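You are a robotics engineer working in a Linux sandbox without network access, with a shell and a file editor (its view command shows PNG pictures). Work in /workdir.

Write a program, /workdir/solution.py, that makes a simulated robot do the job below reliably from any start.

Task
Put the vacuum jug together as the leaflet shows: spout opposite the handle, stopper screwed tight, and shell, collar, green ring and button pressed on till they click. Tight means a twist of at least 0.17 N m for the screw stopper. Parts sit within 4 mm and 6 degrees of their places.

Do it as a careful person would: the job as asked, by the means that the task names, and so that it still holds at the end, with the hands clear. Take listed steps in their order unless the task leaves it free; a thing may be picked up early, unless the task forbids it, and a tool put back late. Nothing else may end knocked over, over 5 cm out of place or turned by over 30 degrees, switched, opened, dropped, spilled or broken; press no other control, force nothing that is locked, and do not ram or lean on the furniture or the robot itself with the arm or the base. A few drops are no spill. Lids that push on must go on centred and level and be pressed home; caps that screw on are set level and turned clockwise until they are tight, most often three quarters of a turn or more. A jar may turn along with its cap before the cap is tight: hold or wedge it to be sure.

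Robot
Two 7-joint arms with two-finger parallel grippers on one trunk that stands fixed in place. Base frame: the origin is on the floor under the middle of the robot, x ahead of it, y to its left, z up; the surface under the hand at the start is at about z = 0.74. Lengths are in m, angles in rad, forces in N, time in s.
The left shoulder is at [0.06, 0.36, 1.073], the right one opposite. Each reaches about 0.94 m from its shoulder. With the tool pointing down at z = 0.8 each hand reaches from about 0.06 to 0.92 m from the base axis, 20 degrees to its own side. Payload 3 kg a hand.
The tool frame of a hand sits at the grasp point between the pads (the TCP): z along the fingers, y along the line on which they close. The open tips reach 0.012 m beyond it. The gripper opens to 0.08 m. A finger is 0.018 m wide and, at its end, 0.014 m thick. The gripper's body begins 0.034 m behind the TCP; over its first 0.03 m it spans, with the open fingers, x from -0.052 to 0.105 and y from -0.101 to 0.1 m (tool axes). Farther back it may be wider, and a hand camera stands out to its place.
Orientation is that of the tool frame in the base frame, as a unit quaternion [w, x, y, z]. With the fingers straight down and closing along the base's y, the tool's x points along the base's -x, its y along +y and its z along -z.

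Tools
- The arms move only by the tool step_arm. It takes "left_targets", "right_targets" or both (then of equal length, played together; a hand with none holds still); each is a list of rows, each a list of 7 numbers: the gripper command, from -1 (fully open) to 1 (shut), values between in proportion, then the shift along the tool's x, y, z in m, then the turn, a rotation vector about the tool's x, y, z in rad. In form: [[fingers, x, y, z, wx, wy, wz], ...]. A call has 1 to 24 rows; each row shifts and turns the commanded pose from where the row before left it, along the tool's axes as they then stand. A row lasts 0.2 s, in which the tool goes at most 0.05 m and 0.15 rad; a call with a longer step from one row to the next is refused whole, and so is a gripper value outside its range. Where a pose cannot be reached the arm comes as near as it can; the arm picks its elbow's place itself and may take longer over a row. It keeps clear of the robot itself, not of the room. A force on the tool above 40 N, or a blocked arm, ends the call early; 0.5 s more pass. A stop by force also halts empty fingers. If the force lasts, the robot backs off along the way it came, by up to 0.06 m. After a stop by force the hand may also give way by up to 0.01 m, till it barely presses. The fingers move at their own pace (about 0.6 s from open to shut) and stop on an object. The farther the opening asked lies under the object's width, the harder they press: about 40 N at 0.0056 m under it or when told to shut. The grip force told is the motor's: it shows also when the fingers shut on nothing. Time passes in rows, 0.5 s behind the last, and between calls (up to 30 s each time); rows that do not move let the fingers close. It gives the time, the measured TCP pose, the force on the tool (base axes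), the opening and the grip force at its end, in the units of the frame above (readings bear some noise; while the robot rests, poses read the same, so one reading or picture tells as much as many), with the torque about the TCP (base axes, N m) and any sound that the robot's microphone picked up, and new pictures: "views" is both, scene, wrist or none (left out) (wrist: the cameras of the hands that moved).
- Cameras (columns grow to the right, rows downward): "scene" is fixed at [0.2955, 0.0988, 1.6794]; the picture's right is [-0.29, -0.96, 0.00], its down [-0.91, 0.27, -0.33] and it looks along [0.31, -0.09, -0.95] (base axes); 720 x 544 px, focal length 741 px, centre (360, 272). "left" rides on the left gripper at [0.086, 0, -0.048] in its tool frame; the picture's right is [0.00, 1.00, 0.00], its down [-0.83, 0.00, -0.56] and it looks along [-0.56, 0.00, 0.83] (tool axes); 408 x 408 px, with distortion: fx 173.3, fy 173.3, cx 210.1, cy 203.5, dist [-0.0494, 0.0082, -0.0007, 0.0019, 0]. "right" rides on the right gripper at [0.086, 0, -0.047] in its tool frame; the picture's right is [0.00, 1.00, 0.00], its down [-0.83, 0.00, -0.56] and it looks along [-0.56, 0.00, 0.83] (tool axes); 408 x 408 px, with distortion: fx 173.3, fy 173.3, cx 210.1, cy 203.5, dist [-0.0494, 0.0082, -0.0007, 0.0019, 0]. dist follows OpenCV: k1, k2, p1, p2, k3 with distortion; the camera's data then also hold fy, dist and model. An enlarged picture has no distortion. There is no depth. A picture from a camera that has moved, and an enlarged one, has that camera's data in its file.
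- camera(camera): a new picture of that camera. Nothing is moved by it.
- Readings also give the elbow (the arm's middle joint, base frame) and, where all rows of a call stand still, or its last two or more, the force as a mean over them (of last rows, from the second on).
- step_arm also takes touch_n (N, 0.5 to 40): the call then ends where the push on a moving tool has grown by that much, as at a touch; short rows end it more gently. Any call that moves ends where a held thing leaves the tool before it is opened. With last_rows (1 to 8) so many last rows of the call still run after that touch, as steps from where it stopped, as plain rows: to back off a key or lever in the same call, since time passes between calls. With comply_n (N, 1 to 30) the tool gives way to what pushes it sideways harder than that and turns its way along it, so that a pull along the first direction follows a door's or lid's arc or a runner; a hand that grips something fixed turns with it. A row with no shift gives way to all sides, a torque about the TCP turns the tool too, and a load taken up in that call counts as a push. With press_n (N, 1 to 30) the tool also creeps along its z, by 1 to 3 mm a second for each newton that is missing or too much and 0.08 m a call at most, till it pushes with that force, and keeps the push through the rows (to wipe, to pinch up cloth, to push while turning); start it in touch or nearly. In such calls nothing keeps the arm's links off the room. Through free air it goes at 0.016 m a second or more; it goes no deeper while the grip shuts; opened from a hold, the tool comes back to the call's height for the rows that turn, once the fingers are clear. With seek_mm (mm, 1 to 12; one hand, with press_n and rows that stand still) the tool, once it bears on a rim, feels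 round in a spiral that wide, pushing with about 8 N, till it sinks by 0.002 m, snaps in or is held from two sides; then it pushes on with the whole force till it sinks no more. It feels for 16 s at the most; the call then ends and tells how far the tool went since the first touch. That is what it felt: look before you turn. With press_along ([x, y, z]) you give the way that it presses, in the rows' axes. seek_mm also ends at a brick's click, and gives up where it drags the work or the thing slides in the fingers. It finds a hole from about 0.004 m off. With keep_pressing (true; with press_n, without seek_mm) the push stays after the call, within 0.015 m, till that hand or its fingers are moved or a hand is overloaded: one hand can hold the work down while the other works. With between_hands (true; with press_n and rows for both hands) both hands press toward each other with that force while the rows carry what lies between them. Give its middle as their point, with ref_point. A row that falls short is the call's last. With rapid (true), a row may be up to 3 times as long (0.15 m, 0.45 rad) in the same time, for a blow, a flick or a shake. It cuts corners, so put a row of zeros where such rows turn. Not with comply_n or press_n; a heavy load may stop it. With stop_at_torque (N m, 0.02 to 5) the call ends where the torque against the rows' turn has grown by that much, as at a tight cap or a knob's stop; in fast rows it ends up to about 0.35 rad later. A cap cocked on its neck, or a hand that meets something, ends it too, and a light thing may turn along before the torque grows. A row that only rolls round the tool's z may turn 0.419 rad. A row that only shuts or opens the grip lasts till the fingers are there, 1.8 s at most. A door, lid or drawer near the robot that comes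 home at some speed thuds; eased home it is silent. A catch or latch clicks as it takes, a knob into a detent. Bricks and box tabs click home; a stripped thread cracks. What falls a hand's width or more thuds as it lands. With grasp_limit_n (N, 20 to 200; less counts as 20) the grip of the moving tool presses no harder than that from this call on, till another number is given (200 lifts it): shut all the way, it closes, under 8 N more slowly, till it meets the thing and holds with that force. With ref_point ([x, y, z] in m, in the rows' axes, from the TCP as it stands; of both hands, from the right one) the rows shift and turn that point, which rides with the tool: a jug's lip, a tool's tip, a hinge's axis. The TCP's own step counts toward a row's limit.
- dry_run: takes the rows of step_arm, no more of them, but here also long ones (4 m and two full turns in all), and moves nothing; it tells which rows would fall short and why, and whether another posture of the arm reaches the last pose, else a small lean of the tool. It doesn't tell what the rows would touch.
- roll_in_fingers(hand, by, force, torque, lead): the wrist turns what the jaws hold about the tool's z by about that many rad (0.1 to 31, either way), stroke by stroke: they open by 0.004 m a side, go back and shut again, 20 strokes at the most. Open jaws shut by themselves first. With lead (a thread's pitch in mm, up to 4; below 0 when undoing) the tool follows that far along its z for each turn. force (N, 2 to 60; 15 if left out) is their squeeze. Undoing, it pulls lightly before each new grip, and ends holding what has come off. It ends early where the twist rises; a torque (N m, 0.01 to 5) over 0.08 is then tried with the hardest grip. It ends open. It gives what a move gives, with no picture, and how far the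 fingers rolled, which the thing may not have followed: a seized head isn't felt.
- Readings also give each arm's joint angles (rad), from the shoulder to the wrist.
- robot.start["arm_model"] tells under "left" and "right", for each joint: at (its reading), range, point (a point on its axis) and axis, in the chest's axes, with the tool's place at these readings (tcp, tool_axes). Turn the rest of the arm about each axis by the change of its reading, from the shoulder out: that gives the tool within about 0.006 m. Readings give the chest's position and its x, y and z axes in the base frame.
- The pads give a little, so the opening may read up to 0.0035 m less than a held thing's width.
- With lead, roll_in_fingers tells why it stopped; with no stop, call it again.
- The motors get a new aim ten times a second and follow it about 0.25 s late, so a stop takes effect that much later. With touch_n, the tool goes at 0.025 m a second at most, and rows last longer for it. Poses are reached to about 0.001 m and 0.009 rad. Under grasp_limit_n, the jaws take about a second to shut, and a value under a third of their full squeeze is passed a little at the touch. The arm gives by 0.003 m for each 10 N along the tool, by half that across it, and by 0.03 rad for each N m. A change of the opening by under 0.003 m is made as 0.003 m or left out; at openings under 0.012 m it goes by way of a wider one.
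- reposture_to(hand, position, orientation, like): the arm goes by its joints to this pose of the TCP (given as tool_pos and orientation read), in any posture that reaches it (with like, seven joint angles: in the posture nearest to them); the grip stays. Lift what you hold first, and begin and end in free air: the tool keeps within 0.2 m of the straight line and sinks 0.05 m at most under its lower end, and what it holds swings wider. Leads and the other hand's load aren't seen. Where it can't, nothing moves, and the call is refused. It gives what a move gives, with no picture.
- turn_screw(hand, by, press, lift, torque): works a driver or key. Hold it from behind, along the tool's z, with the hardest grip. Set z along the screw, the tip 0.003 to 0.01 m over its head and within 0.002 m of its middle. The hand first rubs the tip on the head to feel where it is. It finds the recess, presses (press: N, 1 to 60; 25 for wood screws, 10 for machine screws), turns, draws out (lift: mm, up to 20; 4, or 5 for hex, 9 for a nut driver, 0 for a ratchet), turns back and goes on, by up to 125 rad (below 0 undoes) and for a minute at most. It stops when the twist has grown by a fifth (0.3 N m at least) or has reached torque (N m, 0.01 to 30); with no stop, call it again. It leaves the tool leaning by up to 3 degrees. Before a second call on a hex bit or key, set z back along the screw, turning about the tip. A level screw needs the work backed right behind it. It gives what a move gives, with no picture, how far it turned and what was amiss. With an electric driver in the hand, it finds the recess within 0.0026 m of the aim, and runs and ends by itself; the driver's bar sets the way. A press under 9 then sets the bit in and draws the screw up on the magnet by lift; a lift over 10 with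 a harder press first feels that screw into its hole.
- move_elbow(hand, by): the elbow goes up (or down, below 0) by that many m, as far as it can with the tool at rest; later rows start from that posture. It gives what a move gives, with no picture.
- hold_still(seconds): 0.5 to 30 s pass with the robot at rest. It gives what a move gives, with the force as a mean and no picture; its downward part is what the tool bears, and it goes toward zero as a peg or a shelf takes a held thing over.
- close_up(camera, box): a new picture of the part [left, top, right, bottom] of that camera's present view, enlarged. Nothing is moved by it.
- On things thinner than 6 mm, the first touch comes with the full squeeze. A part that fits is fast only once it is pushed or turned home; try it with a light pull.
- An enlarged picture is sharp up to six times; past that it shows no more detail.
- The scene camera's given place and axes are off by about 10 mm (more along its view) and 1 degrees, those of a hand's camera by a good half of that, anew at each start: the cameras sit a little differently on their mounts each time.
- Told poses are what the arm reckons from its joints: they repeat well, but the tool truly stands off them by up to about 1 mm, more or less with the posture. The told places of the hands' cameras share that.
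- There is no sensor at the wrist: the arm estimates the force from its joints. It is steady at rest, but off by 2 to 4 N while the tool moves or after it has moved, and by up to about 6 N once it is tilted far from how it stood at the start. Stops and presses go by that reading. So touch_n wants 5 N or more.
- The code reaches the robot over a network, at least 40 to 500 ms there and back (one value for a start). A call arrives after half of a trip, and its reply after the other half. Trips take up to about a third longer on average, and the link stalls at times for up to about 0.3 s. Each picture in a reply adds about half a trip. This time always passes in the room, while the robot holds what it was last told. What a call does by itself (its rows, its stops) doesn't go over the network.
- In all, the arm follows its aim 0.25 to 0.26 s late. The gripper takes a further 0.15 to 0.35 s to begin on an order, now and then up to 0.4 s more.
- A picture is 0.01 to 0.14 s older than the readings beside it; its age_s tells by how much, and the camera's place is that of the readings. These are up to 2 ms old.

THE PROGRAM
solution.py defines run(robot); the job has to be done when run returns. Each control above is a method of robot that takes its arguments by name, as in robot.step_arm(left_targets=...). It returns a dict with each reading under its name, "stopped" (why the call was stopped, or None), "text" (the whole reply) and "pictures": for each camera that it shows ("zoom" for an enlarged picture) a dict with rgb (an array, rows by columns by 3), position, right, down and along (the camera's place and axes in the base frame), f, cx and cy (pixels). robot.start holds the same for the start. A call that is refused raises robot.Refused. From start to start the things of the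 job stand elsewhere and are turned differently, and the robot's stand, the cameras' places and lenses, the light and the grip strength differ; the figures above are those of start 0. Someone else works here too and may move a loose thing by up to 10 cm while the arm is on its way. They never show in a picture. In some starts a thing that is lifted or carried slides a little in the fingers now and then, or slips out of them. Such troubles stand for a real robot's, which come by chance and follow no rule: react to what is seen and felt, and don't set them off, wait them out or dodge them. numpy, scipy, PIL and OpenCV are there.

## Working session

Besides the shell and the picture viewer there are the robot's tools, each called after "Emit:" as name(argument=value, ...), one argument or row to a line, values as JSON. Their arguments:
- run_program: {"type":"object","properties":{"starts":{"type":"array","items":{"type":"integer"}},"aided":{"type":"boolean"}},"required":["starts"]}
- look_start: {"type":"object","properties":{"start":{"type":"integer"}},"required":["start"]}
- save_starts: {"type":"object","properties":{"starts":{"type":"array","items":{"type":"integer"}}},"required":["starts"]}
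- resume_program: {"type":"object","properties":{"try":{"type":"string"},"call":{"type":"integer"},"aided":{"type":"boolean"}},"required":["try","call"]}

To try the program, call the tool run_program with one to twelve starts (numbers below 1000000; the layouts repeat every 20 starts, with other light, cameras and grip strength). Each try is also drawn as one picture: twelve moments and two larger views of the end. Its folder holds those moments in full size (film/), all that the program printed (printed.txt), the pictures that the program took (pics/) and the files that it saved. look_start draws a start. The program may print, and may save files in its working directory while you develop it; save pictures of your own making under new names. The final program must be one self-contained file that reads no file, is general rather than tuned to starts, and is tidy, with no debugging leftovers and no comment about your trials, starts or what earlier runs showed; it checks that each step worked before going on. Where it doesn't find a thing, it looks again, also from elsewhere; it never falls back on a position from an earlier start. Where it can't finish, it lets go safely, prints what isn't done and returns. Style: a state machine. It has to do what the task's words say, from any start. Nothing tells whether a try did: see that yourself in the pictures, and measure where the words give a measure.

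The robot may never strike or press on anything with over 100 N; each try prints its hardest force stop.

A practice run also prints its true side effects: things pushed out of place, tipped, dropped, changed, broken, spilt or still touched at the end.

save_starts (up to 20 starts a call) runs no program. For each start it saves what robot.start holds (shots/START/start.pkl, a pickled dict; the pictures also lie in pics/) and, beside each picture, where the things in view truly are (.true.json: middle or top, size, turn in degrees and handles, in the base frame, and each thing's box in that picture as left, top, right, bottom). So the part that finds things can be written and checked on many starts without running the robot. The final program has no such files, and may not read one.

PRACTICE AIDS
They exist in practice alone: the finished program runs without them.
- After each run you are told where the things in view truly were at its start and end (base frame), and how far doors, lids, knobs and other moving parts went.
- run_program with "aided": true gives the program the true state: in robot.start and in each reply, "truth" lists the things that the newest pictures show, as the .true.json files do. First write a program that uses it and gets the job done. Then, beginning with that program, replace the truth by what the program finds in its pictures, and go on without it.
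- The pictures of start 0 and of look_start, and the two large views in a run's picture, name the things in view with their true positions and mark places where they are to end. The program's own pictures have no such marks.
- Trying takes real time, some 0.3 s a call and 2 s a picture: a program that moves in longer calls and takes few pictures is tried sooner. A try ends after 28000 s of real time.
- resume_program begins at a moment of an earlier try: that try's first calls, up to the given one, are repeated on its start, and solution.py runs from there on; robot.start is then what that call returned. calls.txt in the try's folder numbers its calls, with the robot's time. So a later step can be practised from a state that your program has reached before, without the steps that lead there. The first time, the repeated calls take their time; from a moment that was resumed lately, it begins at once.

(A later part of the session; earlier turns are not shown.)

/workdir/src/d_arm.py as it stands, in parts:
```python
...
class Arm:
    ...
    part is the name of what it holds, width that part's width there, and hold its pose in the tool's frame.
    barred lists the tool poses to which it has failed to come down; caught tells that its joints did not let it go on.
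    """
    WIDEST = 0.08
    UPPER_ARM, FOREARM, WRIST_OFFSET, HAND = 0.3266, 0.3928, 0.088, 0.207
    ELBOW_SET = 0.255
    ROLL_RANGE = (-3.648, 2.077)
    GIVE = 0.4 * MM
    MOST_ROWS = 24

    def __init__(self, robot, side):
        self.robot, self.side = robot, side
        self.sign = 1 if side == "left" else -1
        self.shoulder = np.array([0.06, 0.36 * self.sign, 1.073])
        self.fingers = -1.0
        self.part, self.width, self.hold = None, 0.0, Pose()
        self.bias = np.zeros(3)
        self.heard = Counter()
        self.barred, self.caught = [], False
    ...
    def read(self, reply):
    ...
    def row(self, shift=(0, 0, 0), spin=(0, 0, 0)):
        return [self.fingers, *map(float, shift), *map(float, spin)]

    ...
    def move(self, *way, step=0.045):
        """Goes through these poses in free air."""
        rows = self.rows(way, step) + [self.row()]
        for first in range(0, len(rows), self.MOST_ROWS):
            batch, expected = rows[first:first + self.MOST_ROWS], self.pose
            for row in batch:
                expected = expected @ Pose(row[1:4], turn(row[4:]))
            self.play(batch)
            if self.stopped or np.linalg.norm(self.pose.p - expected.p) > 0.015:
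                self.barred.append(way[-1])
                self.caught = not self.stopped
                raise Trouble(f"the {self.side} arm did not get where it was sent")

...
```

```bash
cd /workdir && sed -n 310,465p src/h_job.py
```

```text
            raise Trouble("the foot is not to be seen")
        for arm in sorted(self.arms, key=lambda arm: arm is not self.arm):
            if arm.camera.calibrated:
                continue
            self.use(arm)
            views, mounts = [], []
            for roll, back, height in CALIBRATION_STATIONS:
                yaw = bearing(foot.p - arm.shoulder) + arm.sign * roll
                tool = vantage(arm, foot.place(shape.height * UP), yaw, self.world.fixtures, back, height)
                if tool:
                    self.travel(tool)
                    views.append(arm.look_at(shape, foot, 0.02))
                    mounts.append(arm.pose.inverse() @ views[-1].told)
            foot, agreeing = calibrate(arm.camera, views, foot) if views else (foot, 0)
            if agreeing < max(3, 0.7 * len(views)):
                arm.camera.fix = Pose()
                raise Trouble("the views of the foot do not agree")
            arm.camera.mount = Pose(np.mean([mount.p for mount in mounts], 0),
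                                    Rotation.from_matrix([mount.R for mount in mounts]).mean().as_matrix())
            arm.camera.calibrated = True
        self.world.place_jug(foot.p)
        return self.locate

    def find_jug(self, taken):
        """Looks in the views for the jug round its last place."""
        world = self.world
        outermost = [name for name in JUG_BODIES if name in world.fitted][-1]
        for name in [self.unchecked] * (self.unchecked in JUG_BODIES) + [outermost]:
            area = world.parts["foot"].p[:2] + [[-0.15], [0.15]]
            pose = find_part(self.views, name, taken, area, base=seat_height(name))
            if pose:
                if self.jug_lost or apart(pose.p, world.parts["foot"].p) > 0.012:
                    world.place_jug(pose.p, pose.yaw)
                self.jug_lost = False
                return
        if self.jug_lost:
            raise Trouble("the jug is not to be seen")

    def find_loose(self, name, taken):
        """Looks in the views for a loose part: where the parts usually stand, then all over the table."""
        table, pose = self.world.table, None
        if not self.upset.get(name):
            pose = find_part(self.views, name, taken, may_lie=name == "shell" or name in self.upset)
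        if pose is None and table:
            taken = np.vstack([taken, *self.upset.setdefault(name, [])])
            pose = find_part(self.views, name, taken, table.outline, may_lie=True)
        if pose is None:
            self.upset[name] = []
            raise Trouble(f"the {name} is not to be seen")
        return pose

    def locate(self):
        """Finds the leaflet, the loose parts and the free table in the survey's pictures."""
        world, views = self.world, self.views
        leaflet = find_leaflet(views)
        known = [leaflet.place(LEAFLET.cloud)]
        self.find_jug(known[0])
        for view in views:
            view.hide(leaflet.place(LEAFLET.hull))
        parts = {}
        self.upset = {**{name: [] for name, pose in world.parts.items() if pose.stance != STANDING}, **self.upset}
        for name in world.fitted + [name for name in SEARCH_ORDER if name in world.to_do and name != self.unchecked]:
            taken = np.vstack([*known, world.fixtures])
            pose = parts[name] = world.parts[name] if name in world.fitted else self.find_loose(name, taken)
            known.append(pose.place(SHAPES[name].cloud))
            for view in views:
                view.hide(pose.place(SHAPES[name].hull))
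        if world.table is None:
            world.table = TableMap(views, parts.values(), np.vstack(known))
        world.parts, world.fixtures = parts, np.vstack([known[0], world.table.foreign])
        return self.choose

    def examine(self):
        """Looks from close by how a small part that may have tipped over has come to rest."""
        world, name = self.world, self.doubtful[0]
        shape = SHAPES[name]
        spot = upright(world.parts[name].place(shape.middle)).at_height(TABLE_Z)
        views = []
        for arm in sorted(self.arms, key=lambda arm: apart(arm.shoulder, spot.p)):
            for swing, back in EXAMINATION_STATIONS:
                yaw = bearing(spot.p - arm.shoulder) + arm.sign * swing
                tool = len(views) < 3 and vantage(arm, spot.p, yaw, world.obstacles(), back, 0.15)
                if tool:
                    self.use(arm)
                    self.travel(tool)
                    views.append(arm.look_at(shape, spot, 0.03))
        pose, quality = find_stance(views, name, spot.p) if views else (None, 0.0)
        if quality < CLEAR:
            self.upset[name].append(spot.p)
            raise Trouble(f"what was taken for the {name} is something else")
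        world.parts[name] = pose
        del self.upset[name]
        return self.choose

    def seek_jug(self):
        """With a part in the hand, looks from high up for where the jug has gone."""
        arm, world = self.arm, self.world
        jug = world.parts["foot"].p
        jug_height = max(top(name, world.parts[name])[2] for name in world.fitted) - TABLE_Z
        height = max(jug_height + SHAPES[arm.part].height + 0.16, 0.3)
        self.views = []
        for swing, back in ((0.9, 0.0), (0.3, 0.2), (0.0, -0.08), (-0.9, 0.1), (-1.8, 0.0)):
            yaw = bearing(jug - arm.shoulder) + arm.sign * swing + 0.3 * (self.troubles % 2)
            tool = vantage(arm, jug, yaw, world.obstacles(), back, height)
            if tool:
                self.travel(arm.pose.at_height(max(arm.pose.p[2], tool.p[2])))
                self.travel(tool)
                self.views.append(arm.hide_part(arm.look_around()))
        self.find_jug(world.obstacles(*world.fitted))
        return self.carry

    # ------------------------------------------------------------ states: moving a part

    def choose(self):
        if self.unchecked:
            return self.inspect
        if self.clicks_missing > self.clicks_given_up and not self.spent:
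            return self.mend
        if not self.world.to_do or self.spent:
            return self.finish
        if self.doubtful:
            return self.examine
        self.move, self.setbacks = self.world.next_move(), 0
        return self.approach

    def approach(self):
        """Looks at the part from close by, and brings the open fingers over it."""
        world, (kind, name, arm, hold) = self.world, self.move[:4]
        self.use(arm)
        pose = world.parts[name]
        tool = pose @ hold.inverse()
        if not self.rehearse(tool):
            return self.choose
        arm.set_fingers(pins(name, pose)[1] if kind == DRAG else approach_opening(kind, name, pose))
        if kind == HAUL:
            self.measure_jug(world.fitted[-1], tool, [0.045])
            seen = world.parts[name]
        elif pose.stance == LYING:
            seen = self.measure(SHAPES[name], pose, [tool.raised(0.14), tool.raised(0.07)],
                                [0.008, 0.008, 0], doubt(2 * MM, 0, 0, 0.03))
        else:
            seen = self.measure(CLOSE[name], pose, [self.overhead(summit(name, pose), tool), tool.raised(0.045)],
                                [0.008, 0.008, 0.002], doubt(MM, MM))
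        if seen is None:
            raise Trouble(f"the {name} is no longer where it was")
        if name == "collar" and pose.stance == STANDING:
            seen = self.measure_yaw(name, seen)
        world.parts[name] = seen
        tool = seen.at_height(pose.p[2]) @ hold.inverse()
        if arm.pose.p[2] > tool.p[2] + 0.08:
            self.travel(tool.raised(0.045))
        arm.move(tool.raised(0.035), step=0.02)
        if arm.descend(arm.pose.p[2] - tool.p[2], 0.005) > (8 * MM if kind == DRAG else 3 * MM):
            arm.barred.append(tool)
            raise Trouble(f"something is in the way over the {name}")
        return {DRAG: self.drag, HAUL: self.haul}.get(kind, self.pick)
```

```bash
cd /workdir && cat src/a_base.py && cat dev/t42.py dev/mk.py dev/sum.py && ls runs | tail -5
```

```text
"""Assembles the vacuum jug.

The parts are found with the hand cameras by matching their known shapes. A state
machine then takes them through the leaflet's steps and checks each one.
Lengths are in m and angles in rad, save for the outlines of the parts (mm).
"""
import copy
import itertools
from collections import Counter, namedtuple

import cv2
import numpy as np
from scipy.optimize import least_squares
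from scipy.spatial import cKDTree
from scipy.spatial.transform import Rotation

MM = 0.001
TABLE_Z = 0.74
UP = np.array([0.0, 0.0, 1.0])
STANDING, LYING, UPSIDE_DOWN = "standing", "lying", "upside down"


class Trouble(Exception):
    """A step cannot go on as it was planned."""


# ---------------------------------------------------------------- geometry

def turn(vector):
    return Rotation.from_rotvec(vector).as_matrix()


def turn_z(angle):
    return turn(angle * UP)


def turn_of(matrix):
    return Rotation.from_matrix(matrix).as_rotvec()


def unit(vector):
    return vector / np.maximum(np.linalg.norm(vector, axis=-1, keepdims=True), 1e-12)


def wrap(angle):
    return (angle + np.pi) % (2 * np.pi) - np.pi


def bearing(vector):
    return float(np.arctan2(vector[1], vector[0]))


def heading(angle):
    return np.array([np.cos(angle), np.sin(angle), 0.0])


def angles(count):
    return np.arange(count) * 2 * np.pi / count


def turn_between(a, b):
    """The least turn that takes direction a to direction b."""
    normal = np.cross(a, b)
    return turn(unit(normal) * np.arctan2(np.linalg.norm(normal), a @ b))


def apart(a, b):
    """Distance of two points as seen from above."""
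    return float(np.hypot(a[0] - b[0], a[1] - b[1]))


class Pose:
    def __init__(self, p=(0, 0, 0), R=np.eye(3)):
        self.p = np.array(p, float)
        self.R = np.array(R, float)

    def __matmul__(self, other):
        return Pose(self.p + self.R @ other.p, self.R @ other.R)

    def inverse(self):
        return Pose(-self.R.T @ self.p, self.R.T)

    def place(self, points):
        return np.asarray(points) @ self.R.T + self.p

    def local(self, points):
        return (np.asarray(points) - self.p) @ self.R

    def raised(self, by):
        return Pose(self.p + by * UP, self.R)

    def at_height(self, z):
        return self.raised(z - self.p[2])

    def turned(self, by):
        return Pose(self.p, self.R @ turn_z(by))

    @property
    def axis(self):
        return self.R[:, 2]

    @property
    def yaw(self):
        return bearing(self.R[:, 0])

    @property
    def tilt(self):
        return float(np.arccos(np.clip(self.axis[2], -1, 1)))

    @property
    def stance(self):
        return STANDING if self.tilt < 0.6 else LYING if self.tilt < 2.6 else UPSIDE_DOWN


def upright(p, yaw=0.0):
    return Pose(p, turn_z(yaw))


def tool_down(p, yaw, pitch=0.0):
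    """Tool pose with the fingers down and the hand camera facing along yaw."""
    return Pose(p, turn_z(yaw) @ np.diag([-1.0, 1.0, -1.0]) @ turn([0, pitch, 0]))


def facing(tool):
    return bearing(tool.R[:, 1]) - np.pi / 2
import re,glob,pickle,os,numpy as np
np.set_printoptions(precision=3,suppress=True,linewidth=200)
for f in sorted(glob.glob('/workdir/runs/*/log.txt')):
    d=os.path.dirname(f);L=open(f).read().split('\n')
    if not os.path.exists(d+'/joints.pkl'): continue
    J=pickle.load(open(d+'/joints.pkl','rb'))
    for i,l in enumerate(L):
        m=re.match(r'!! (\w+): the (\w+) has left',l)
        if not m: continue
        c=int(re.search(r' c(\d+)',L[i+1]).group(1)) if re.search(r' c(\d+)',L[i+1]) else None
        js=[j for j in J if j[0]<=c];j=js[-1];prev=[k for k in js[:-1] if k[1]==j[1]][-1]
        row=re.search(r'row (\d+)',L[i-1]);found=None
        for k in L[i+1:i+14]:
            q=re.search(m.group(2)[:4]+r'\[ *(-?\d+) +(-?\d+)\](/?)',k)
            if q: found=np.array([int(q.group(1)),int(q.group(2))])/1e3;ly=q.group(3);break
        way=np.array(j[2])-np.array(prev[2]);u=way[:2]/max(np.linalg.norm(way[:2]),1e-9)
        print(d.split('/')[-1],m.group(1),m.group(2),'c',c,'row',row and row.group(1),'at',np.array(j[2]),'went',way,'found',None if found is None else 'along %.3f side %.3f %s'%((found-j[2][:2])@u,np.cross(np.r_[u,0],np.r_[found-j[2][:2],0])[2],ly))
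import sys,glob,os
src='\n'.join(open(f).read().rstrip('\n')+'\n' for f in sorted(glob.glob('/workdir/src/[a-z]_*.py')) if os.path.basename(f)[0]<=sys.argv[1])
open('/workdir/solution.py','w').write(src+''.join('\n'+open(f).read() for f in sys.argv[2:]))
# summary of runs: sum.py 033
import sys,glob,re
for d in sorted(glob.glob(f'/workdir/runs/{sys.argv[1]}_start*')):
    L=open(d+'/log.txt').read().split('\n')
    ev=[];state=''
    for l in L:
        if re.match(r'[a-z_]+ c\d+',l): state=l;
        if re.match(r'(approach|aim) ',l): part=l.split()[3]
        if 'since the first touch' in l: ev.append('seek:'+part)
        if re.search('DRY|pop|thud|crack|leant|blocked|force on the tool was|above',l): ev.append(state.split()[0]+':'+re.sub(r'.*# ','',l)[:110])
        if l.startswith('!!') and 'put together' not in l: ev.append(state.split()[1]+l[2:90])
    moves=[l.split()[3][:4]+l.split()[4][0].upper()+('' if 'fits' in l else '@' if 'drag' in l else '~') for l in L if l.startswith('approach ')]
    print(d.split('/')[-1],state,' '.join(moves));[print('      ',e) for e in ev[:int(sys.argv[2]) if len(sys.argv)>2 else 8]]
081_start223
081_start224
081_start225
081_start226
081_start227
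```

```bash
cd /workdir && python3 dev/t42.py; cat src/g_plan.py
```

```text
048_start108 pick liner c 119 row 4 at [0.654 0.284 0.927] went [-0.   -0.    0.03] found along 0.001 side 0.002 
048_start108 pick shell c 198 row 4 at [0.403 0.253 0.938] went [-0.    0.    0.03] found along -0.000 side -0.014 
048_start108 aim ring c 525 row 12 at [0.623 0.086 1.03 ] went [-0.026  0.217  0.246] found along 0.079 side -0.058 
050_start102 pick shell c 182 row 8 at [0.316 0.182 0.873] went [0.    0.    0.081] found along 0.070 side 0.017 
051_start115 aim shell c 173 row 3 at [0.382 0.256 1.03 ] went [0.    0.    0.094] found along 0.023 side -0.013 
051_start115 aim ring c 481 row 9 at [0.531 0.016 0.971] went [0.059 0.16  0.187] found along -0.040 side 0.002 
051_start116 aim liner c 145 row 4 at [0.608 0.151 0.96 ] went [ 0.002 -0.08   0.033] found along -0.081 side -0.001 
051_start117 aim ring c 436 row 9 at [ 0.642 -0.077  0.967] went [0.084 0.165 0.183] found along -0.041 side 0.007 
068_start140 set_aside basket c 83 row 4 at [ 0.586 -0.074  0.886] went [-0.091  0.002  0.029] found along -0.068 side 0.083 /
075_start149 aim button c 579 row 14 at [0.65  0.214 1.004] went [0.269 0.314 0.209] found along -0.047 side 0.017 
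075_start157 aim basket c 339 row 11 at [ 0.592 -0.036  1.065] went [0.142 0.139 0.208] found along -0.060 side 0.007 /
078_start169 aim liner c 118 row 5 at [0.609 0.161 0.972] went [-0.038 -0.103  0.045] found along -0.060 side 0.004 
078_start173 set_aside ring c 82 row 19 at [ 0.518 -0.362  0.906] went [-0.135 -0.24   0.121] found along -0.025 side 0.006 
078_start173 aim ring c 553 row 9 at [ 0.628 -0.262  0.994] went [0.091 0.082 0.21 ] found along -0.056 side 0.003 
081_start222 set_aside button c 101 row 12 at [ 0.383 -0.084  0.852] went [-0.22  -0.022  0.058] found along -0.478 side 0.338 

# ---------------------------------------------------------------- planning

# The leaflet's steps in their order.
#   onto:    the part of the jug that this one is aimed at
#   seat:    the height of its base in the finished jug
#   rest:    how far above the seat the hand stops before it presses, screws or lets go
#   entry:   how far above the seat it first meets the jug
#   grasp:   the height of the tool's centre over its base while it is held
#   side:    how far beside its axis that is; the seal is fitted by its wall, so that it stays round
#   width:   its width there
#   squeeze: the grip's force (N)
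#   pusher:  for a part that clicks, the opening at which the fingertips bear on it from above
Step = namedtuple("Step", "onto seat rest entry grasp side width squeeze pusher")
STEPS = {
    "cushion": Step("foot", 0.005, 0.0, 0.006, 0.019, 0.0, 0.0432, 20, None),
    "liner": Step("foot", 0.021, 0.0, 0.013, 0.157, 0.0, 0.044, 40, None),
    "shell": Step("liner", 0.016, 0.001, 0.018, 0.1675, 0.0, 0.052, 200, 0.056),
    "seal": Step("liner", 0.179, 0.0, 0.006, 0.0185, 0.018, 0.0132, 20, None),
    "collar": Step("seal", 0.170, 0.001, 0.023, 0.036, 0.0, 0.06, 200, 0.04),
    "basket": Step("collar", 0.143, 0.0045, 0.075, 0.086, 0.0, 0.008, 20, None),
    "stopper": Step("collar", 0.198, 0.006, 0.028, 0.034, 0.0, 0.0512, 200, None),
    "ring": Step("stopper", 0.234, 0.001, 0.008, 0.0145, 0.0, 0.047, 200, 0.03),
    "button": Step("ring", 0.233, 0.001, 0.009, 0.0245, 0.0, 0.028, 200, 0.0),
}
JUG_BODIES = ("foot", "liner", "shell")
LEANS = (0.0, -0.2, -0.33, -0.42, -0.48, -0.6, -0.7)
TIGHT, SAFE, ROOMY = 0.002, 0.007, 0.016
PAD = 0.006
ARMS_REACH = 0.75

# One arm takes a part, holds it so (its pose in the tool's frame) and brings it to the target:
#   FIT:   to its seat in the jug
#   ASIDE: upright to a free spot
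#   SHIFT: still lying to a spot where it can be swung upright
#   DRAG:  along the table to where it can be picked up
#   HAUL:  with the whole jug under it, away from a part that lies too close
Move = namedtuple("Move", "kind name arm hold target gap")
FIT, ASIDE, SHIFT, DRAG, HAUL = "fit", "aside", "shift", "drag", "haul"


def seat_height(name):
    return STEPS[name].seat if name in STEPS else 0.0


def grasp_height(name, pose):
    if pose.stance == STANDING:
        return STEPS[name].grasp
    return TIPPED[name][min(TIPPED[name], key=lambda tilt: abs(tilt - pose.tilt))]


def grasp_width(kind, name):
    """The seal is held across its middle when it is only moved, since its bore may cling to a finger."""
    return 2 * SHAPES[name].radius if STEPS[name].side and kind != FIT else STEPS[name].width


def approach_opening(kind, name, pose):
    by_wall = STEPS[name].side and kind == FIT
    return grasp_width(kind, name) + (0.018 if pose.stance == LYING else 0.009 if by_wall else 0.012)


def slanted(hold):
    return abs(hold.axis[2]) < 0.99


def grasps(kind, name, pose, lean):
    """The tool poses at which a part can be gripped. One that is to be swung upright is taken at a slant."""
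    cloud, point = pose.place(SHAPES[name].cloud), pose.place(grasp_height(name, pose) * UP)
    floor = cloud[:, 2].min()
    if pose.stance == LYING:
        drawn_back = Pose([0, 0, -PAD * (name not in JUG_BODIES)])
        tools = [tool_down(point, bearing(pose.axis) + (side < 0) * np.pi, side * share * pose.tilt) @ drawn_back
                 for share in ((0.0, 0.2, -0.2) if kind == SHIFT else (0.51, 0.35, 0.67)) for side in (1, -1)]
        tools = [pose.turned(roll) @ pose.inverse() @ tool for roll in {lean, -lean} for tool in tools]
    else:
        yaws, side = angles(36), STEPS[name].side * (kind == FIT)
        if name == "collar" and pose.stance == UPSIDE_DOWN:
            yaws = pose.yaw + np.outer([1.57, 1.22, 1.92], [1, -1]).ravel()
        elif name == "collar":
            yaws = pose.yaw + np.add.outer([0, -0.35, 0.35, -0.7, 0.7], [np.pi, 0]).ravel()
        elif name == "shell":
            yaws = pose.yaw + np.outer([1.57, 2.0, 1.1, 2.5, 3.0], [1, -1]).ravel()
        point[2] = max(point[2] - PAD, floor + 2.5 * MM + PAD * np.cos(lean) + 0.009 * np.sin(abs(lean)))
        askew = Pose(point, turn_between(UP, pose.axis * np.sign(pose.axis[2])))
        tools = [askew @ tool_down(np.zeros(3), yaw, lean) @ Pose([0, y, -PAD]) for yaw in yaws for y in {side, -side}]
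    tips = box_corners([-0.009, 0.009], np.array([-1, 1]) * (approach_opening(kind, name, pose) / 2 + 0.014), [0.012])
    return [tool for tool in tools
            if ((cloud - tool.p) @ tool.axis).min() > -0.032 and tool.place(tips)[:, 2].min() > floor + MM]


def pins(name, pose):
    """The tool poses at which the fingertips can pin a part to the table and drag it, and their opening."""
    if name in JUG_BODIES and pose.stance == LYING:
        radius = SHAPES[name].radius
        return [tool_down(pose.place(0.06 * UP) + (0.66 * radius + 0.012) * UP, bearing(pose.axis) + flip, lean)
                for lean in (0.0, 0.15, -0.15, 0.3, -0.3) for flip in (0, np.pi)], 1.52 * radius
    if name == "collar" and pose.stance != LYING:
        return [tool_down(summit(name, pose) + 0.012 * UP, yaw) for yaw in angles(36)], STEPS[name].pusher
    return [], 0.0


def eased(name, target, hold, by):
    """A pose on the table, tipped by so much that the hand which holds the part leans less."""
    way = unit(np.cross((target @ hold.inverse()).axis, -UP))
    return on_table(name, Pose(target.p, turn(by * way) @ target.R)) if by else target


def any_way_round(pose):
    return [Pose(pose.p, turn_z(yaw) @ pose.R) for yaw in angles(18)]


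class World:
    """What stands where, and which move comes next. A part that is held or lost has no pose."""

    def __init__(self, arms):
        self.arms = arms
        self.parts = {}
        self.fitted = ["foot"]
        self.fixtures = np.zeros((0, 3))
        self.table = None
        self.margin = SAFE

    @property
    def to_do(self):
        return [name for name in STEPS if name not in self.fitted]

    @property
    def pressed_on(self):
        return [name for name in self.fitted[1:] if STEPS[name].pusher is not None]

    def obstacles(self, *without):
        return np.vstack([self.fixtures, *(pose.place(SHAPES[name].cloud)
                                           for name, pose in self.parts.items() if name not in without)])

    def place_jug(self, point, yaw=None):
        """Notes where the jug's axis is, and perhaps where its spout points."""
        yaw = self.parts.get("shell", Pose()).yaw if yaw is None else yaw
        for name in self.fitted:
            self.parts[name] = upright([point[0], point[1], TABLE_Z + seat_height(name)], yaw)

    def spout_yaw(self):
        """Where the spout is to point. The handle is kept away from what is still to be picked up."""
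        if "shell" in self.fitted:
            return self.parts["shell"].yaw
        around = cKDTree(self.obstacles("foot", "cushion", "liner", "shell")[:, :2])
        return max(angles(24), key=lambda yaw: around.query((self.parts["foot"].p - 0.1 * heading(yaw))[:2])[0])

    def seats(self, name):
        point = self.parts["foot"].p + STEPS[name].seat * UP
        return [upright(point, self.spout_yaw())] if SHAPES[name].rods else any_way_round(Pose(point))

    def spots(self, name, carriers):
        """Free places on the table to which one of these arms can bring a part, the best first."""
        shape, jug = SHAPES[name], self.parts["foot"].p
        origin = self.parts[name].place(shape.middle) if name in self.parts else jug
        spots = self.table.cells[::4, ::4][self.table.room[::4, ::4] > shape.radius + 0.05]

        def distance(point):
            return np.hypot(*(spots - point).T[:2])

        def in_reach(arms):
            return np.any([distance(arm.shoulder) < ARMS_REACH for arm in arms], 0)

        free = cKDTree(self.obstacles(name)[:, :2]).query(spots[:, :2])[0] - shape.radius
        merit = np.minimum(free, 0.1) + np.minimum(distance(jug) - shape.radius, 0.17)
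        fitters = [arm for arm in self.arms if apart(arm.shoulder, jug) < ARMS_REACH]
        merit += 0.1 * (in_reach(fitters) - distance(jug) - distance(origin))
        usable = (free > 0.03) & in_reach(carriers)
        spots = spots[usable][np.argsort(-merit[usable])]
        for _ in range(12):
            if len(spots):
                yield spots[0]
                spots = spots[distance(spots[0]) > 0.07]

    def destinations(self, move, arm):
        """Where a held part may be set down, the planned place first: the kind of move, targets and least gap."""
        planned = move.kind != FIT and move.target is not None
        if move.kind == FIT:
            yield FIT, self.seats(move.name), 0.0
        if planned:
            yield move.kind, [move.target], SAFE
        for spot in itertools.chain([move.target.p] if planned else [], self.spots(move.name, [arm])):
            yield ASIDE, any_way_round(Pose(spot).at_height(TABLE_Z)), TIGHT
            if move.kind == SHIFT:
                yield SHIFT, any_way_round(Pose(spot, move.target.R).at_height(move.target.p[2])), TIGHT

    def placing(self, kind, name, arm, hold, targets, enough):
        """The move that sets a held part at the best of the targets. A squat part may be let go a little tipped."""
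        obstacles, load = self.obstacles(name, *self.fitted * (kind in (FIT, HAUL))), hold.place(SHAPES[name].cloud)
        opening = (arm.width if arm.part == name else grasp_width(kind, name)) + 0.008
        for by in (0.0, 0.15, 0.3, 0.45) if kind == ASIDE and slanted(hold) and SHAPES[name].height < 0.05 else (0.0,):
            tools = [eased(name, target, hold, by) @ hold.inverse() for target in targets]
            tool, gap = roomiest(arm, tools, opening, obstacles, load, enough)
            if tool:
                break
        return Move(kind, name, arm, hold, tool and tool @ hold, gap)

    def picks(self, kind, name, lean, enough):
        """The ways (arm, hold, gap) to pick a part up, those of the nearer arm first."""
        pose = self.parts[name]
        obstacles = self.obstacles(name, *self.fitted * (apart(pose.p, self.parts["foot"].p) < 0.02))
        tools = grasps(kind, name, pose, lean)
        for arm in sorted(self.arms, key=lambda arm: apart(arm.shoulder, pose.p)):
            for choice in [[tool] for tool in tools] if SHAPES[name].rods or pose.stance == LYING else [tools]:
                tool, gap = roomiest(arm, choice, approach_opening(kind, name, pose), obstacles, None, enough)
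                if gap >= self.margin:
                    yield arm, tool.inverse() @ pose, gap

    def transfer(self, kind, name, picks, targets, enough):
        """The roomiest move from one of the picks to one of the targets, or None."""
        best = None
        for arm, hold, gap in picks:
            if best is None or gap > best.gap:
                move = self.placing(kind, name, arm, hold, targets, min(gap, enough))
                if move.gap >= self.margin and (best is None or move.gap > best.gap):
                    best = move._replace(gap=min(gap, move.gap))
            if best and best.gap >= enough:
                break
        return best

    def lifts(self, kind, name):
        """The ways to pick a part up only to set it down again; the hand leans if it must."""
        return next(filter(None, (list(self.picks(kind, name, lean, ROOMY)) for lean in LEANS)), [])

    def relocations(self, name):
        """The moves that leave a part standing at a free spot. If it is upside down, the other hand sets it there."""
        lifts = self.lifts(ASIDE, name)
        for spot in self.spots(name, {arm for arm, _, _ in lifts}) if lifts else ():
            if self.parts[name].stance == UPSIDE_DOWN:
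                arm, hold, gap = max(lifts, key=lambda lift: min(lift[2], ROOMY))
                move = Move(ASIDE, name, arm, hold, upright(spot), gap)
            else:
                move = self.transfer(ASIDE, name, lifts, any_way_round(Pose(spot)), ROOMY)
            if move:
                yield move

    def shifts(self, name):
        """The moves that lay a lying part where there is room to swing it upright."""
        pose = self.parts[name]
        lifts = self.lifts(SHIFT, name) if pose.stance == LYING else []
        for spot in self.spots(name, {arm for arm, _, _ in lifts}) if lifts else ():
            targets = [target for target in any_way_round(Pose(spot, pose.R).at_height(pose.p[2]))
                       if any(gap >= ROOMY for _, _, gap in self.after(name, target).picks(ASIDE, name, 0.0, ROOMY))]
            move = self.transfer(SHIFT, name, lifts, targets, ROOMY)
            if move:
                yield move

    def slides_freely(self, points, stages, obstacles):
        """Whether these points pass the obstacles and stay on the table while they go through the stages."""
        swept = np.vstack([stage.place(points) for stage in stages])
        around = cKDTree(obstacles[:, :2])
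        nearest = min(around.query(points[:, :2])[0].min(), 0.012)
        edge = min(self.table.margin(points).min(), 0.02) - 0.01
        clear = np.isinf(around.query(swept[:, :2], distance_upper_bound=nearest)[0]).all()
        return clear and self.table.margin(swept).min() > edge

    def drags(self, name):
        """The moves that slide and turn a part on the table till it can be picked up, even if it lags behind."""
        pose, obstacles = self.parts[name], self.obstacles(name)
        tools, opening = pins(name, pose)
        starts = [(arm, tool) for tool in tools for arm in self.arms
                  if descent_clearance(arm, tool, opening, obstacles) >= self.margin]
        slides = [np.zeros(3), *(0.07 * heading(way) for way in angles(8))]
        for spin, slide in itertools.product((0.0, 0.7, -0.7, 1.1, -1.1, 1.5, -1.5) * bool(starts), slides):
            pivot = Pose(tools[0].p)
            stages = [Pose(pivot.p + share * slide, turn_z(share * spin)) @ pivot.inverse() for share in (0.35, 0.7, 1)]
            if not self.slides_freely(pose.place(SHAPES[name].cloud[::3]), stages, obstacles):
                continue
            if not all(any(self.after(name, stage @ pose).picks(ASIDE, name, 0.0, SAFE)) for stage in stages[1:]):
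                continue
            for arm, tool in starts:
                if all(descent_clearance(arm, stage @ tool, opening, obstacles) >= self.margin for stage in stages):
                    yield Move(DRAG, name, arm, tool.inverse() @ pose, stages[-1] @ pose, self.margin)
                    break

    def hauls(self, hindered):
        """The moves that take the jug away from a part, once the shell holds it together."""
        for name in [name for name in ("shell", "collar", "stopper") if name in self.fitted][-1:]:
            pose, lifts = self.parts[name], list(self.picks(HAUL, name, 0.0, ROOMY))
            jug = np.vstack([self.parts[part].place(SHAPES[part].cloud[::3]) for part in ("foot", "shell")])
            for swing in (0.0, 0.5, -0.5, 1.0, -1.0, 1.4, -1.4):
                slide = 0.1 * heading(bearing(pose.p - self.parts[hindered].p) + swing)
                stages = [Pose(share * slide) for share in (0.25, 0.5, 0.75, 1)]
                if self.slides_freely(jug, stages, self.obstacles(*self.fitted)):
                    move = self.transfer(HAUL, name, lifts, [Pose(slide) @ pose], ROOMY)
                    if move:
                        yield move

    def advance(self, name, enough):
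        """The move that fits a part, or that stands it up so that it can be fitted; else None."""
        if self.parts[name].stance == STANDING:
            return self.transfer(FIT, name, self.picks(FIT, name, 0.0, enough), self.seats(name), enough)
        moves = itertools.islice(self.relocations(name), 4)
        return next((move for move in moves if self.after(name, move.target).advance(name, self.margin)), None)

    def after(self, name, pose, fitted=False):
        world = copy.copy(self)
        world.parts, world.fitted = {**self.parts, name: pose}, self.fitted + [name] * fitted
        if name in self.fitted:
            world.place_jug(pose.p)
        return world

    def hindrances(self):
        """The steps to come that lack room: 1 if the part can be set aside now, 2 if it can be moved at all, else 3."""
        world, found = self, {}
        for name in self.to_do:
            if not world.advance(name, self.margin):
                otherwise = itertools.chain(self.shifts(name), self.drags(name))
                found[name] = 1 if self.lifts(ASIDE, name) else 2 if any(otherwise) else 3
            world = world.after(name, world.seats(name)[0], True)
        return found

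    def remedy(self, movable):
        """A move that makes room for the steps to come, or None."""
        hindrances = self.hindrances()
        for hindered in hindrances:
            def distance(name):
                return min(apart(self.parts[name].place(SHAPES[name].middle), self.parts[other].p)
                           + 0.05 * (other == "foot") for other in (hindered, "foot"))

            nearest = sorted(movable, key=lambda name: (name != hindered, distance(name)))[:4]
            last_resorts = self.shifts(hindered), self.drags(hindered), self.hauls(hindered)
            for moves in (*map(self.relocations, nearest), *last_resorts):
                for move in itertools.islice(moves, 3):
                    if sum(self.after(move.name, move.target).hindrances().values()) < sum(hindrances.values()):
                        return move
        return None

    def next_move(self):
        for margin in (SAFE, TIGHT):
            self.margin = margin
            move = self.advance(self.to_do[0], ROOMY)
            move = self.remedy(self.to_do[1:] if move else self.to_do) or move
            if move:
                return move
        raise Trouble(f"there is no room to get at the {self.to_do[0]}")
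```

```bash
cd /workdir && cat src/e_room.py; python3 dev/sum.py 081; python3 dev/sum.py 080
```

```text
# ---------------------------------------------------------------- keeping clear

HAND_BOXES = [([-0.053, -0.102, -0.16], [0.053, 0.102, -0.034]), ([0.0, -0.035, -0.12], [0.106, 0.035, -0.033])]
WRIST_RADIUS = 0.065
PLATE_OFFSET = 0.08
CAMERA_OFFSET = 0.086
AMPLE = 0.03


def distance_to_segment(points, a, b):
    share = np.clip((points - a) @ (b - a) / ((b - a) @ (b - a)), 0, 1)
    return np.linalg.norm(points - a - share[:, None] * (b - a), axis=1).min()


def clearance(arm, tool, opening, obstacles, load=None, stray=0.0):
    """The least gap between the arm at this pose and the obstacles (points); none if it touches the table.

    load: the points of a held part, in the tool's frame. stray: how far the forearm may be off its course.
    """
    boxes = HAND_BOXES + [([-0.01, -opening / 2 - 0.017, -0.012], [0.01, opening / 2 + 0.017, 0.012]),
                          ([-0.011, -opening / 2 - 0.028, -0.034], [0.011, opening / 2 + 0.028, -0.012])]
    if load is not None:
        boxes.append((load.min(0), load.max(0)))
    low, high = np.array(boxes).transpose(1, 0, 2)
    middles, halves = (low + high) / 2, (high - low) / 2
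    if (tool.place(middles[:2])[:, 2] - halves[:2] @ np.abs(tool.R[2])).min() < TABLE_Z + 2 * MM:
        return 0.0
    gap, local = AMPLE, tool.local(obstacles)
    local = local[np.all((local > low.min(0) - AMPLE) & (local < high.max(0) + AMPLE), axis=1)]
    if len(local):
        gap = min(gap, np.linalg.norm(np.maximum(np.abs(local[:, None] - middles) - halves, 0), axis=2).min())
    elbow, wrist, _ = arm.posture(tool)
    root = tool.p - arm.HAND * tool.axis
    plate = wrist + arm.sign * PLATE_OFFSET * unit(np.cross(wrist - arm.shoulder, UP))
    tall = obstacles[obstacles[:, 2] > min(root[2], wrist[2]) - WRIST_RADIUS - stray - AMPLE]
    if len(tall):
        links = [(root, wrist), (wrist, elbow), (plate, (plate + elbow) / 2)]
        gap = min(gap, *(distance_to_segment(tall, a, b) - WRIST_RADIUS - stray for a, b in links))
    return float(gap)


def descent_clearance(arm, tool, opening, obstacles, load=None):
    """The least gap on the way down to this pose; below zero if it is out of reach."""
    if not (arm.reaches(tool) and arm.reaches(tool.raised(np.clip(1.1 - tool.p[2], 0, 0.1)))):
        return -1.0
    gap = AMPLE
    for lift in (0.0, 0.03, 0.07, 0.12, 0.18):
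        if gap > 0:
            gap = min(gap, clearance(arm, tool.raised(lift), opening, obstacles, load))
    return gap


def roomiest(arm, tools, opening, obstacles, load, enough):
    """The handiest of these tool poses that has enough room, else the one with the most; and its gap.

    Poses come first from which the camera can be brought over the same spot.
    """
    def awkwardness(tool):
        overhead = Pose(tool.p - CAMERA_OFFSET * tool.R[:, 0] + 0.05 * UP, tool.R)
        return abs(arm.posture(tool)[2] + 0.3) + 10 * (not arm.reaches(overhead))

    best, best_gap = None, 0.0
    for tool in sorted(tools, key=awkwardness):
        gap = descent_clearance(arm, tool, opening, obstacles, load)
        if gap > best_gap:
            best, best_gap = tool, gap
        if gap >= enough:
            break
    return best, best_gap


def vantage(arm, point, yaw, obstacles, back, height):
    """A free tool pose that has the camera so far behind a point and at least so high over it, or None."""
    R = tool_down(point, yaw).R
    for lift in np.arange(height, max(height + 0.1, 0.42), 0.02):
        tool = Pose(point - back * heading(yaw) + lift * UP - R @ arm.camera.mount.p, R)
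        if descent_clearance(arm, tool, arm.spread, obstacles, arm.load) > 0.015:
            return tool
    return None


def route(arm, goal, obstacles):
    """The lowest way up and across to over the goal that keeps well clear of everything."""
    best, best_gap, load = None, 0.0, arm.load
    stray = min(0.2 * apart(arm.pose.p, goal.p), 0.04)
    for height in np.arange(min(arm.pose.p[2], goal.p[2]), 1.3, 0.03):
        first, last = (pose.raised(max(height - pose.p[2], 0)) for pose in (arm.pose, goal))
        across = arm.sweep(first, last)
        if not all(arm.reaches(pose, strictly=False) for pose in across):
            continue
        gap = min(clearance(arm, pose, arm.spread, obstacles, load, stray) for pose in [first, *across])
        if load is not None:
            gap = min(gap, *(pose.place(load)[:, 2].min() - TABLE_Z for pose in [first, *across]))
        if gap > best_gap + 0.002:
            best, best_gap = [first, *across], gap
        if best_gap >= 0.018:
            break
    if best is None:
        arm.barred.append(goal)
        raise Trouble(f"there is no free way for the {arm.side} arm")
    return best
081_start220 finish c548 t809 baskR~ buttR~ cushR lineL shelR~ shelL sealL collR baskR stopL ringR buttR
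081_start221 finish c556 t863 collR~ ringR~ buttR~ cushL lineL shelL~ shelL sealR collR baskR stopL ringR buttR
081_start222 finish c436 t963 sealL~ buttL~
       c100 set_aside: the button has left the fingers
       recover:102 ['heard: thud'] z112.1 F0.2 w0.0
       c124 locate: the button is not to be seen
       c147 examine: what was taken for the button is something else
       c175 locate: the button is not to be seen
       c198 locate: the button is not to be seen
       c222 locate: the button is not to be seen
       c250 locate: the button is not to be seen
081_start223 finish c521 t789 shelR@ cushL lineL shelL~ shelR sealR collR baskR stopL ringR buttR
081_start224 finish c516 t750 sealR~ cushR lineL shelL~ shelL sealR collL baskR stopR ringR buttR
081_start225 finish c499 t886 cushL lineL shelL~ shelR sealL collR baskR stopR ringR buttL
081_start226 finish c472 t689 cushR lineL shelL~ shelL sealL collR baskR stopR ringR buttR
081_start227 finish c487 t828 cushR lineL shelL~ shelL sealR collR baskR stopR ringR buttL
080_start208 finish c518 t947 shelL@ cushR lineL shelL~ shelL sealR collR baskR stopL ringR buttR
080_start209 finish c512 t698 cushL lineL shelL~ shelL baskR~ sealR collR baskR stopR ringL buttR
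080_start210 finish c531 t754 collR~ ringR~ cushR lineL shelL~ shelL sealL collR baskL stopR ringR buttR
080_start211 finish c498 t796 baskL~ cushL lineL shelL~ shelR sealR collR baskL stopR ringR buttR
080_start212 finish c600 t864 baskR~ sealL~ cushL~ cushR collR~ lineL shelL sealL collR baskR stopL ringR buttL
       c170 pick: the fingers have missed the collar
080_start213 finish c544 t1034 ringR~ cushR lineL buttR~ shelL~ shelL sealL collL baskR stopR ringR buttL
       c156 approach: the button is no longer where it was
       seek:shell
080_start214 finish c527 t901 shelL~ buttL~ cushR lineL lineL shelL sealR collL baskR stopR ringR buttR
       c145 approach: the liner is no longer where it was
080_start215 finish c498 t835 cushR~ shelL~ cushR lineL shelL sealR collL baskR stopL ringR buttL
```

```bash
cd /workdir && cp -r src /tmp/src_081 && python3 - <<'EOF'
f='/workdir/src/d_arm.py'
s=open(f).read()
a='''        """Goes through these poses in free air."""
        rows = self.rows(way, step) + [self.row()]
'''
b='''        """Goes through these poses in free air; more gently with a part, which would fly on if it fell."""
        rows = self.rows(way, min(step, self.CARRYING_STEP) if self.part else step) + [self.row()]
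'''
assert a in s
s=s.replace(a,b).replace("    MOST_ROWS = 24\n","    MOST_ROWS = 24\n    CARRYING_STEP = 0.022\n")
open(f,'w').write(s)
EOF
python3 dev/mk.py h dev/spy.py && python3 -c "import ast;ast.parse(open('/workdir/solution.py').read())" && grep -n "CARRYING" solution.py; cat dev/spy.py
```

```text
577:    CARRYING_STEP = 0.022
692:        rows = self.rows(way, min(step, self.CARRYING_STEP) if self.part else step) + [self.row()]

# ---------------------------------------------------------------- dev spy
import pickle, time as _time, traceback
np.set_printoptions(suppress=True, precision=2, linewidth=200)
_out=open('log.txt','w')
def say(*a): print(*a,file=_out,flush=True)
def mm(v): return (np.asarray(v)*1e3).round(1)
class Spy:
    def __init__(s,robot): s.robot=robot;s.start=robot.start;s.n=0;s.Refused=robot.Refused;s.t=0;s.pic=None
    def __getattr__(s,k):
        def call(**a):
            s.n+=1;o=getattr(s.robot,k)(**a);s.t=o.get('t',s.t)
            for h in ('left','right'):
                if k!='dry_run' and (h+'_targets' in a or a.get('hand')==h): _joints.append((s.n,h,o[h+'_tool_pos'],o[h+'_orientation'],o[h+'_elbow'],o[h+'_joint angles']))
            if o.get('pictures'): s.pic=list(o['pictures'].values())[0]
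            odd=[l[:230] for l in o['text'].split('\n') if not l.startswith(('left_','right_','left ','right ','chest','t:','stops so far'))]
            if k=='move_elbow': pass
            elif k=='dry_run':
                if 'every row is in reach' not in o['text']: say('      # DRY',s.n,o['text'][:400])
            elif k not in('close_up','camera') and odd:
                h='left' if 'left_targets' in a else 'right';say('      #',s.n,'touch' if 'changed by as much' in odd[0] and len(odd)==1 else [x.replace('; the commanded pose is now the measured one','') for x in odd],'z%.1f F%.1f w%.1f'%(o[h+'_tool_pos'][2]*1e3-740,o[h+'_force'][2],o[h+'_grip_width']*1e3))
            return o
        return call
_views=[];_q=[];_joints=[]
_view=Arm.view
def view(s,picture):
    v=_view(s,picture);v.idx=len(_views)
    _views.append(dict(pic={k:(cv2.imencode('.jpg',x,[1,97,cv2.IMWRITE_JPEG_SAMPLING_FACTOR,cv2.IMWRITE_JPEG_SAMPLING_FACTOR_444])[1] if k=='rgb' else x) for k,x in picture.items()},hand=s.side,opening=s.opening,call=s.robot.n,
        fix=(s.camera.fix.p,s.camera.fix.R),mount=(s.camera.mount.p,s.camera.mount.R),held=s.part and (s.part,s.hold.p.copy(),s.hold.R)))
    return v
Arm.view=view
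_look=Arm.look_at
def look_at(s,shape,pose,margin):
    v=_look(s,shape,pose,margin);_views[-1].update(name=[k for k,x in SHAPES.items() if x.outline is shape.outline][0],zone=shape.zone,pose=(pose.p,pose.R));return v
Arm.look_at=look_at
_fit=fit
def fit(*a,**k):
    r=_fit(*a,**k);_q.append(r[1]);return r
def wrapm(cls,name,before=None,after=None):
    f=getattr(cls,name)
    def g(s,*a,**k):
        del _q[:];b=before and before(s,*a,**k);r=f(s,*a,**k)
        if after: after(s,b,r,*a,**k)
        return r
    g.__name__=name;setattr(cls,name,g)
def qs(n=4): return 'q '+' '.join('%.2f'%x for x in _q[-n:])+' v%d'%(len(_views)-1)
wrapm(Job,'measure',None,lambda s,b,r,sh,g,*a:say('   measure',_views[-1]['name'],r and '%s z%.1f tilt %.3f'%(mm(r.p-g.p),r.p[2]*1e3-740,r.tilt),qs(5)))
wrapm(Job,'measure_yaw',None,lambda s,b,r,n,g,*a:say('   yaw',n,'%.1f d%.1f'%(np.degrees(r.yaw),np.degrees(wrap(r.yaw-g.yaw))),qs(2)))
wrapm(Job,'measure_hold',lambda s:s.arm.hold,lambda s,b,r:say('   hold',mm(s.arm.hold.place(CLOSE[s.arm.part].middle)-b.place(CLOSE[s.arm.part].middle)),mm(turn_of(s.arm.hold.R@b.R.T)),'w%.1f'%(s.arm.opening*1e3),qs(3)))
wrapm(Job,'line_up',None,lambda s,b,r,g:say('   lined',mm(s.arm.part_pose.p-g.p),mm(s.arm.part_pose.axis-g.axis)[:2]))
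_play=Arm.play
def play(s,rows,**o):
    _play(s,rows,**o)
    if o.get('keep_pressing'): _out.write(' %.2f/%.1f/%.0f'%(s.twist,s.pose.p[2]*1e3-740,s.push))
Arm.play=play
wrapm(Arm,"unwind",None,lambda s,b,r,g:say('   UNWIND',s.side,s.pose.p,np.round(s.joints,2)))
wrapm(Job,'let_go',lambda s:s.robot.n,lambda s,b,r:say('   letgo calls',s.robot.n-b,'w%.1f of %.1f'%(s.arm.opening*1e3,s.arm.width*1e3)))
wrapm(Job,'grip_anew',None,lambda s,b,r,g:say('   regrip w%.1f'%(s.arm.opening*1e3),mm(s.arm.pose.p-g.p)))
wrapm(Job,'push_home',lambda s,m:(s.robot.n,s.arm.pose.p[2]),lambda s,b,r,m:say('   push',s.robot.n-b[0],'dz',mm(s.arm.pose.p[2]-b[1]),s.latched-s.latched_before,'F%.1f'%s.arm.push))
_desc=Arm.descend
def descend(s,d,st):
    r=_desc(s,d,st);say('   descend',mm(d),'short',mm(r),'F%.1f'%s.push);return r
Arm.descend=descend
_cal=calibrate
def calibrate(cam,views,foot):
    r=_cal(cam,views,foot);say('   cal',mm(cam.fix.p),mm(turn_of(cam.fix.R)),mm(r[0].p),r[1],'of',len(views),qs(len(views)));return r
_fs=find_stance
def find_stance(views,name,middle):
    p,q=_fs(views,name,middle);say('   stance',name,'tilt %.2f q %.2f'%(p.tilt,q),mm(p.place(SHAPES[name].middle)),'yaw %.0f'%np.degrees(p.yaw),'v%d'%(len(_views)-1));return p,q
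def pk(x): return (x.p,x.R)
def dump(s):
    w=s.world;m=s.move
    pickle.dump(dict(n=s.robot.n,parts={k:pk(p) for k,p in w.parts.items()},fitted=w.fitted,fixtures=w.fixtures,table=w.table and {k:v for k,v in w.table.__dict__.items() if k!='cells'},arm=s.arms.index(s.arm),
      move=m and (m.name,s.arms.index(m.arm),pk(m.hold),m.target and pk(m.target),m.kind,m.gap),unchecked=s.unchecked,extra=dict(upset=s.upset,troubles=s.troubles,twists=s.twists,latched_before=s.latched_before),heard=[a.heard for a in s.arms],
      arms=[(pk(a.camera.fix),pk(a.camera.mount),a.fingers,a.bias,a.part,pk(a.hold)) for a in s.arms]),open('state_%03d.pkl'%s.robot.n,'wb'))
def enter(name):
    def f(s):
        m=s.move
        say('%s c%d t%.0f'%(name,s.robot.n,s.robot.t),*([m.name,m.arm.side,'fits' if m.kind==FIT else m.kind+str(m.target.p[:2]),'gap %d'%(m.gap*1e3),'lean %.2f'%np.arccos(np.clip(-m.hold.axis[2],-1,1))] if name in('approach','aim','set_aside') else []))
        if name in('choose','aim'): dump(s)
    return f
for _n in 'survey calibrate locate examine hand_over seek_jug choose approach drag haul carry set_aside aim sleeve insert press screw release inspect mend recover finish'.split():
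    wrapm(Job,_n,enter(_n),(lambda s,b,r:say('   ',' '.join('%s%s%s'%(k[:4],mm(p.place(SHAPES[k].middle)[:2]).round().astype(int),'/'*int(p.tilt>.5)) for k,p in s.world.parts.items()))) if _n=='locate' else None)
_print=print
def print(*a,**k):
    _print(*a,**k)
    if not k: say('!!',*a)
def run(robot):
    r=Spy(robot)
    try: Job(r).run()
    finally:
        import resource;_print('calls',r.n,'MB',resource.getrusage(0).ru_maxrss>>10);pickle.dump(_joints,open('joints.pkl','wb'));pickle.dump(_views,open('views.pkl','wb'))
```

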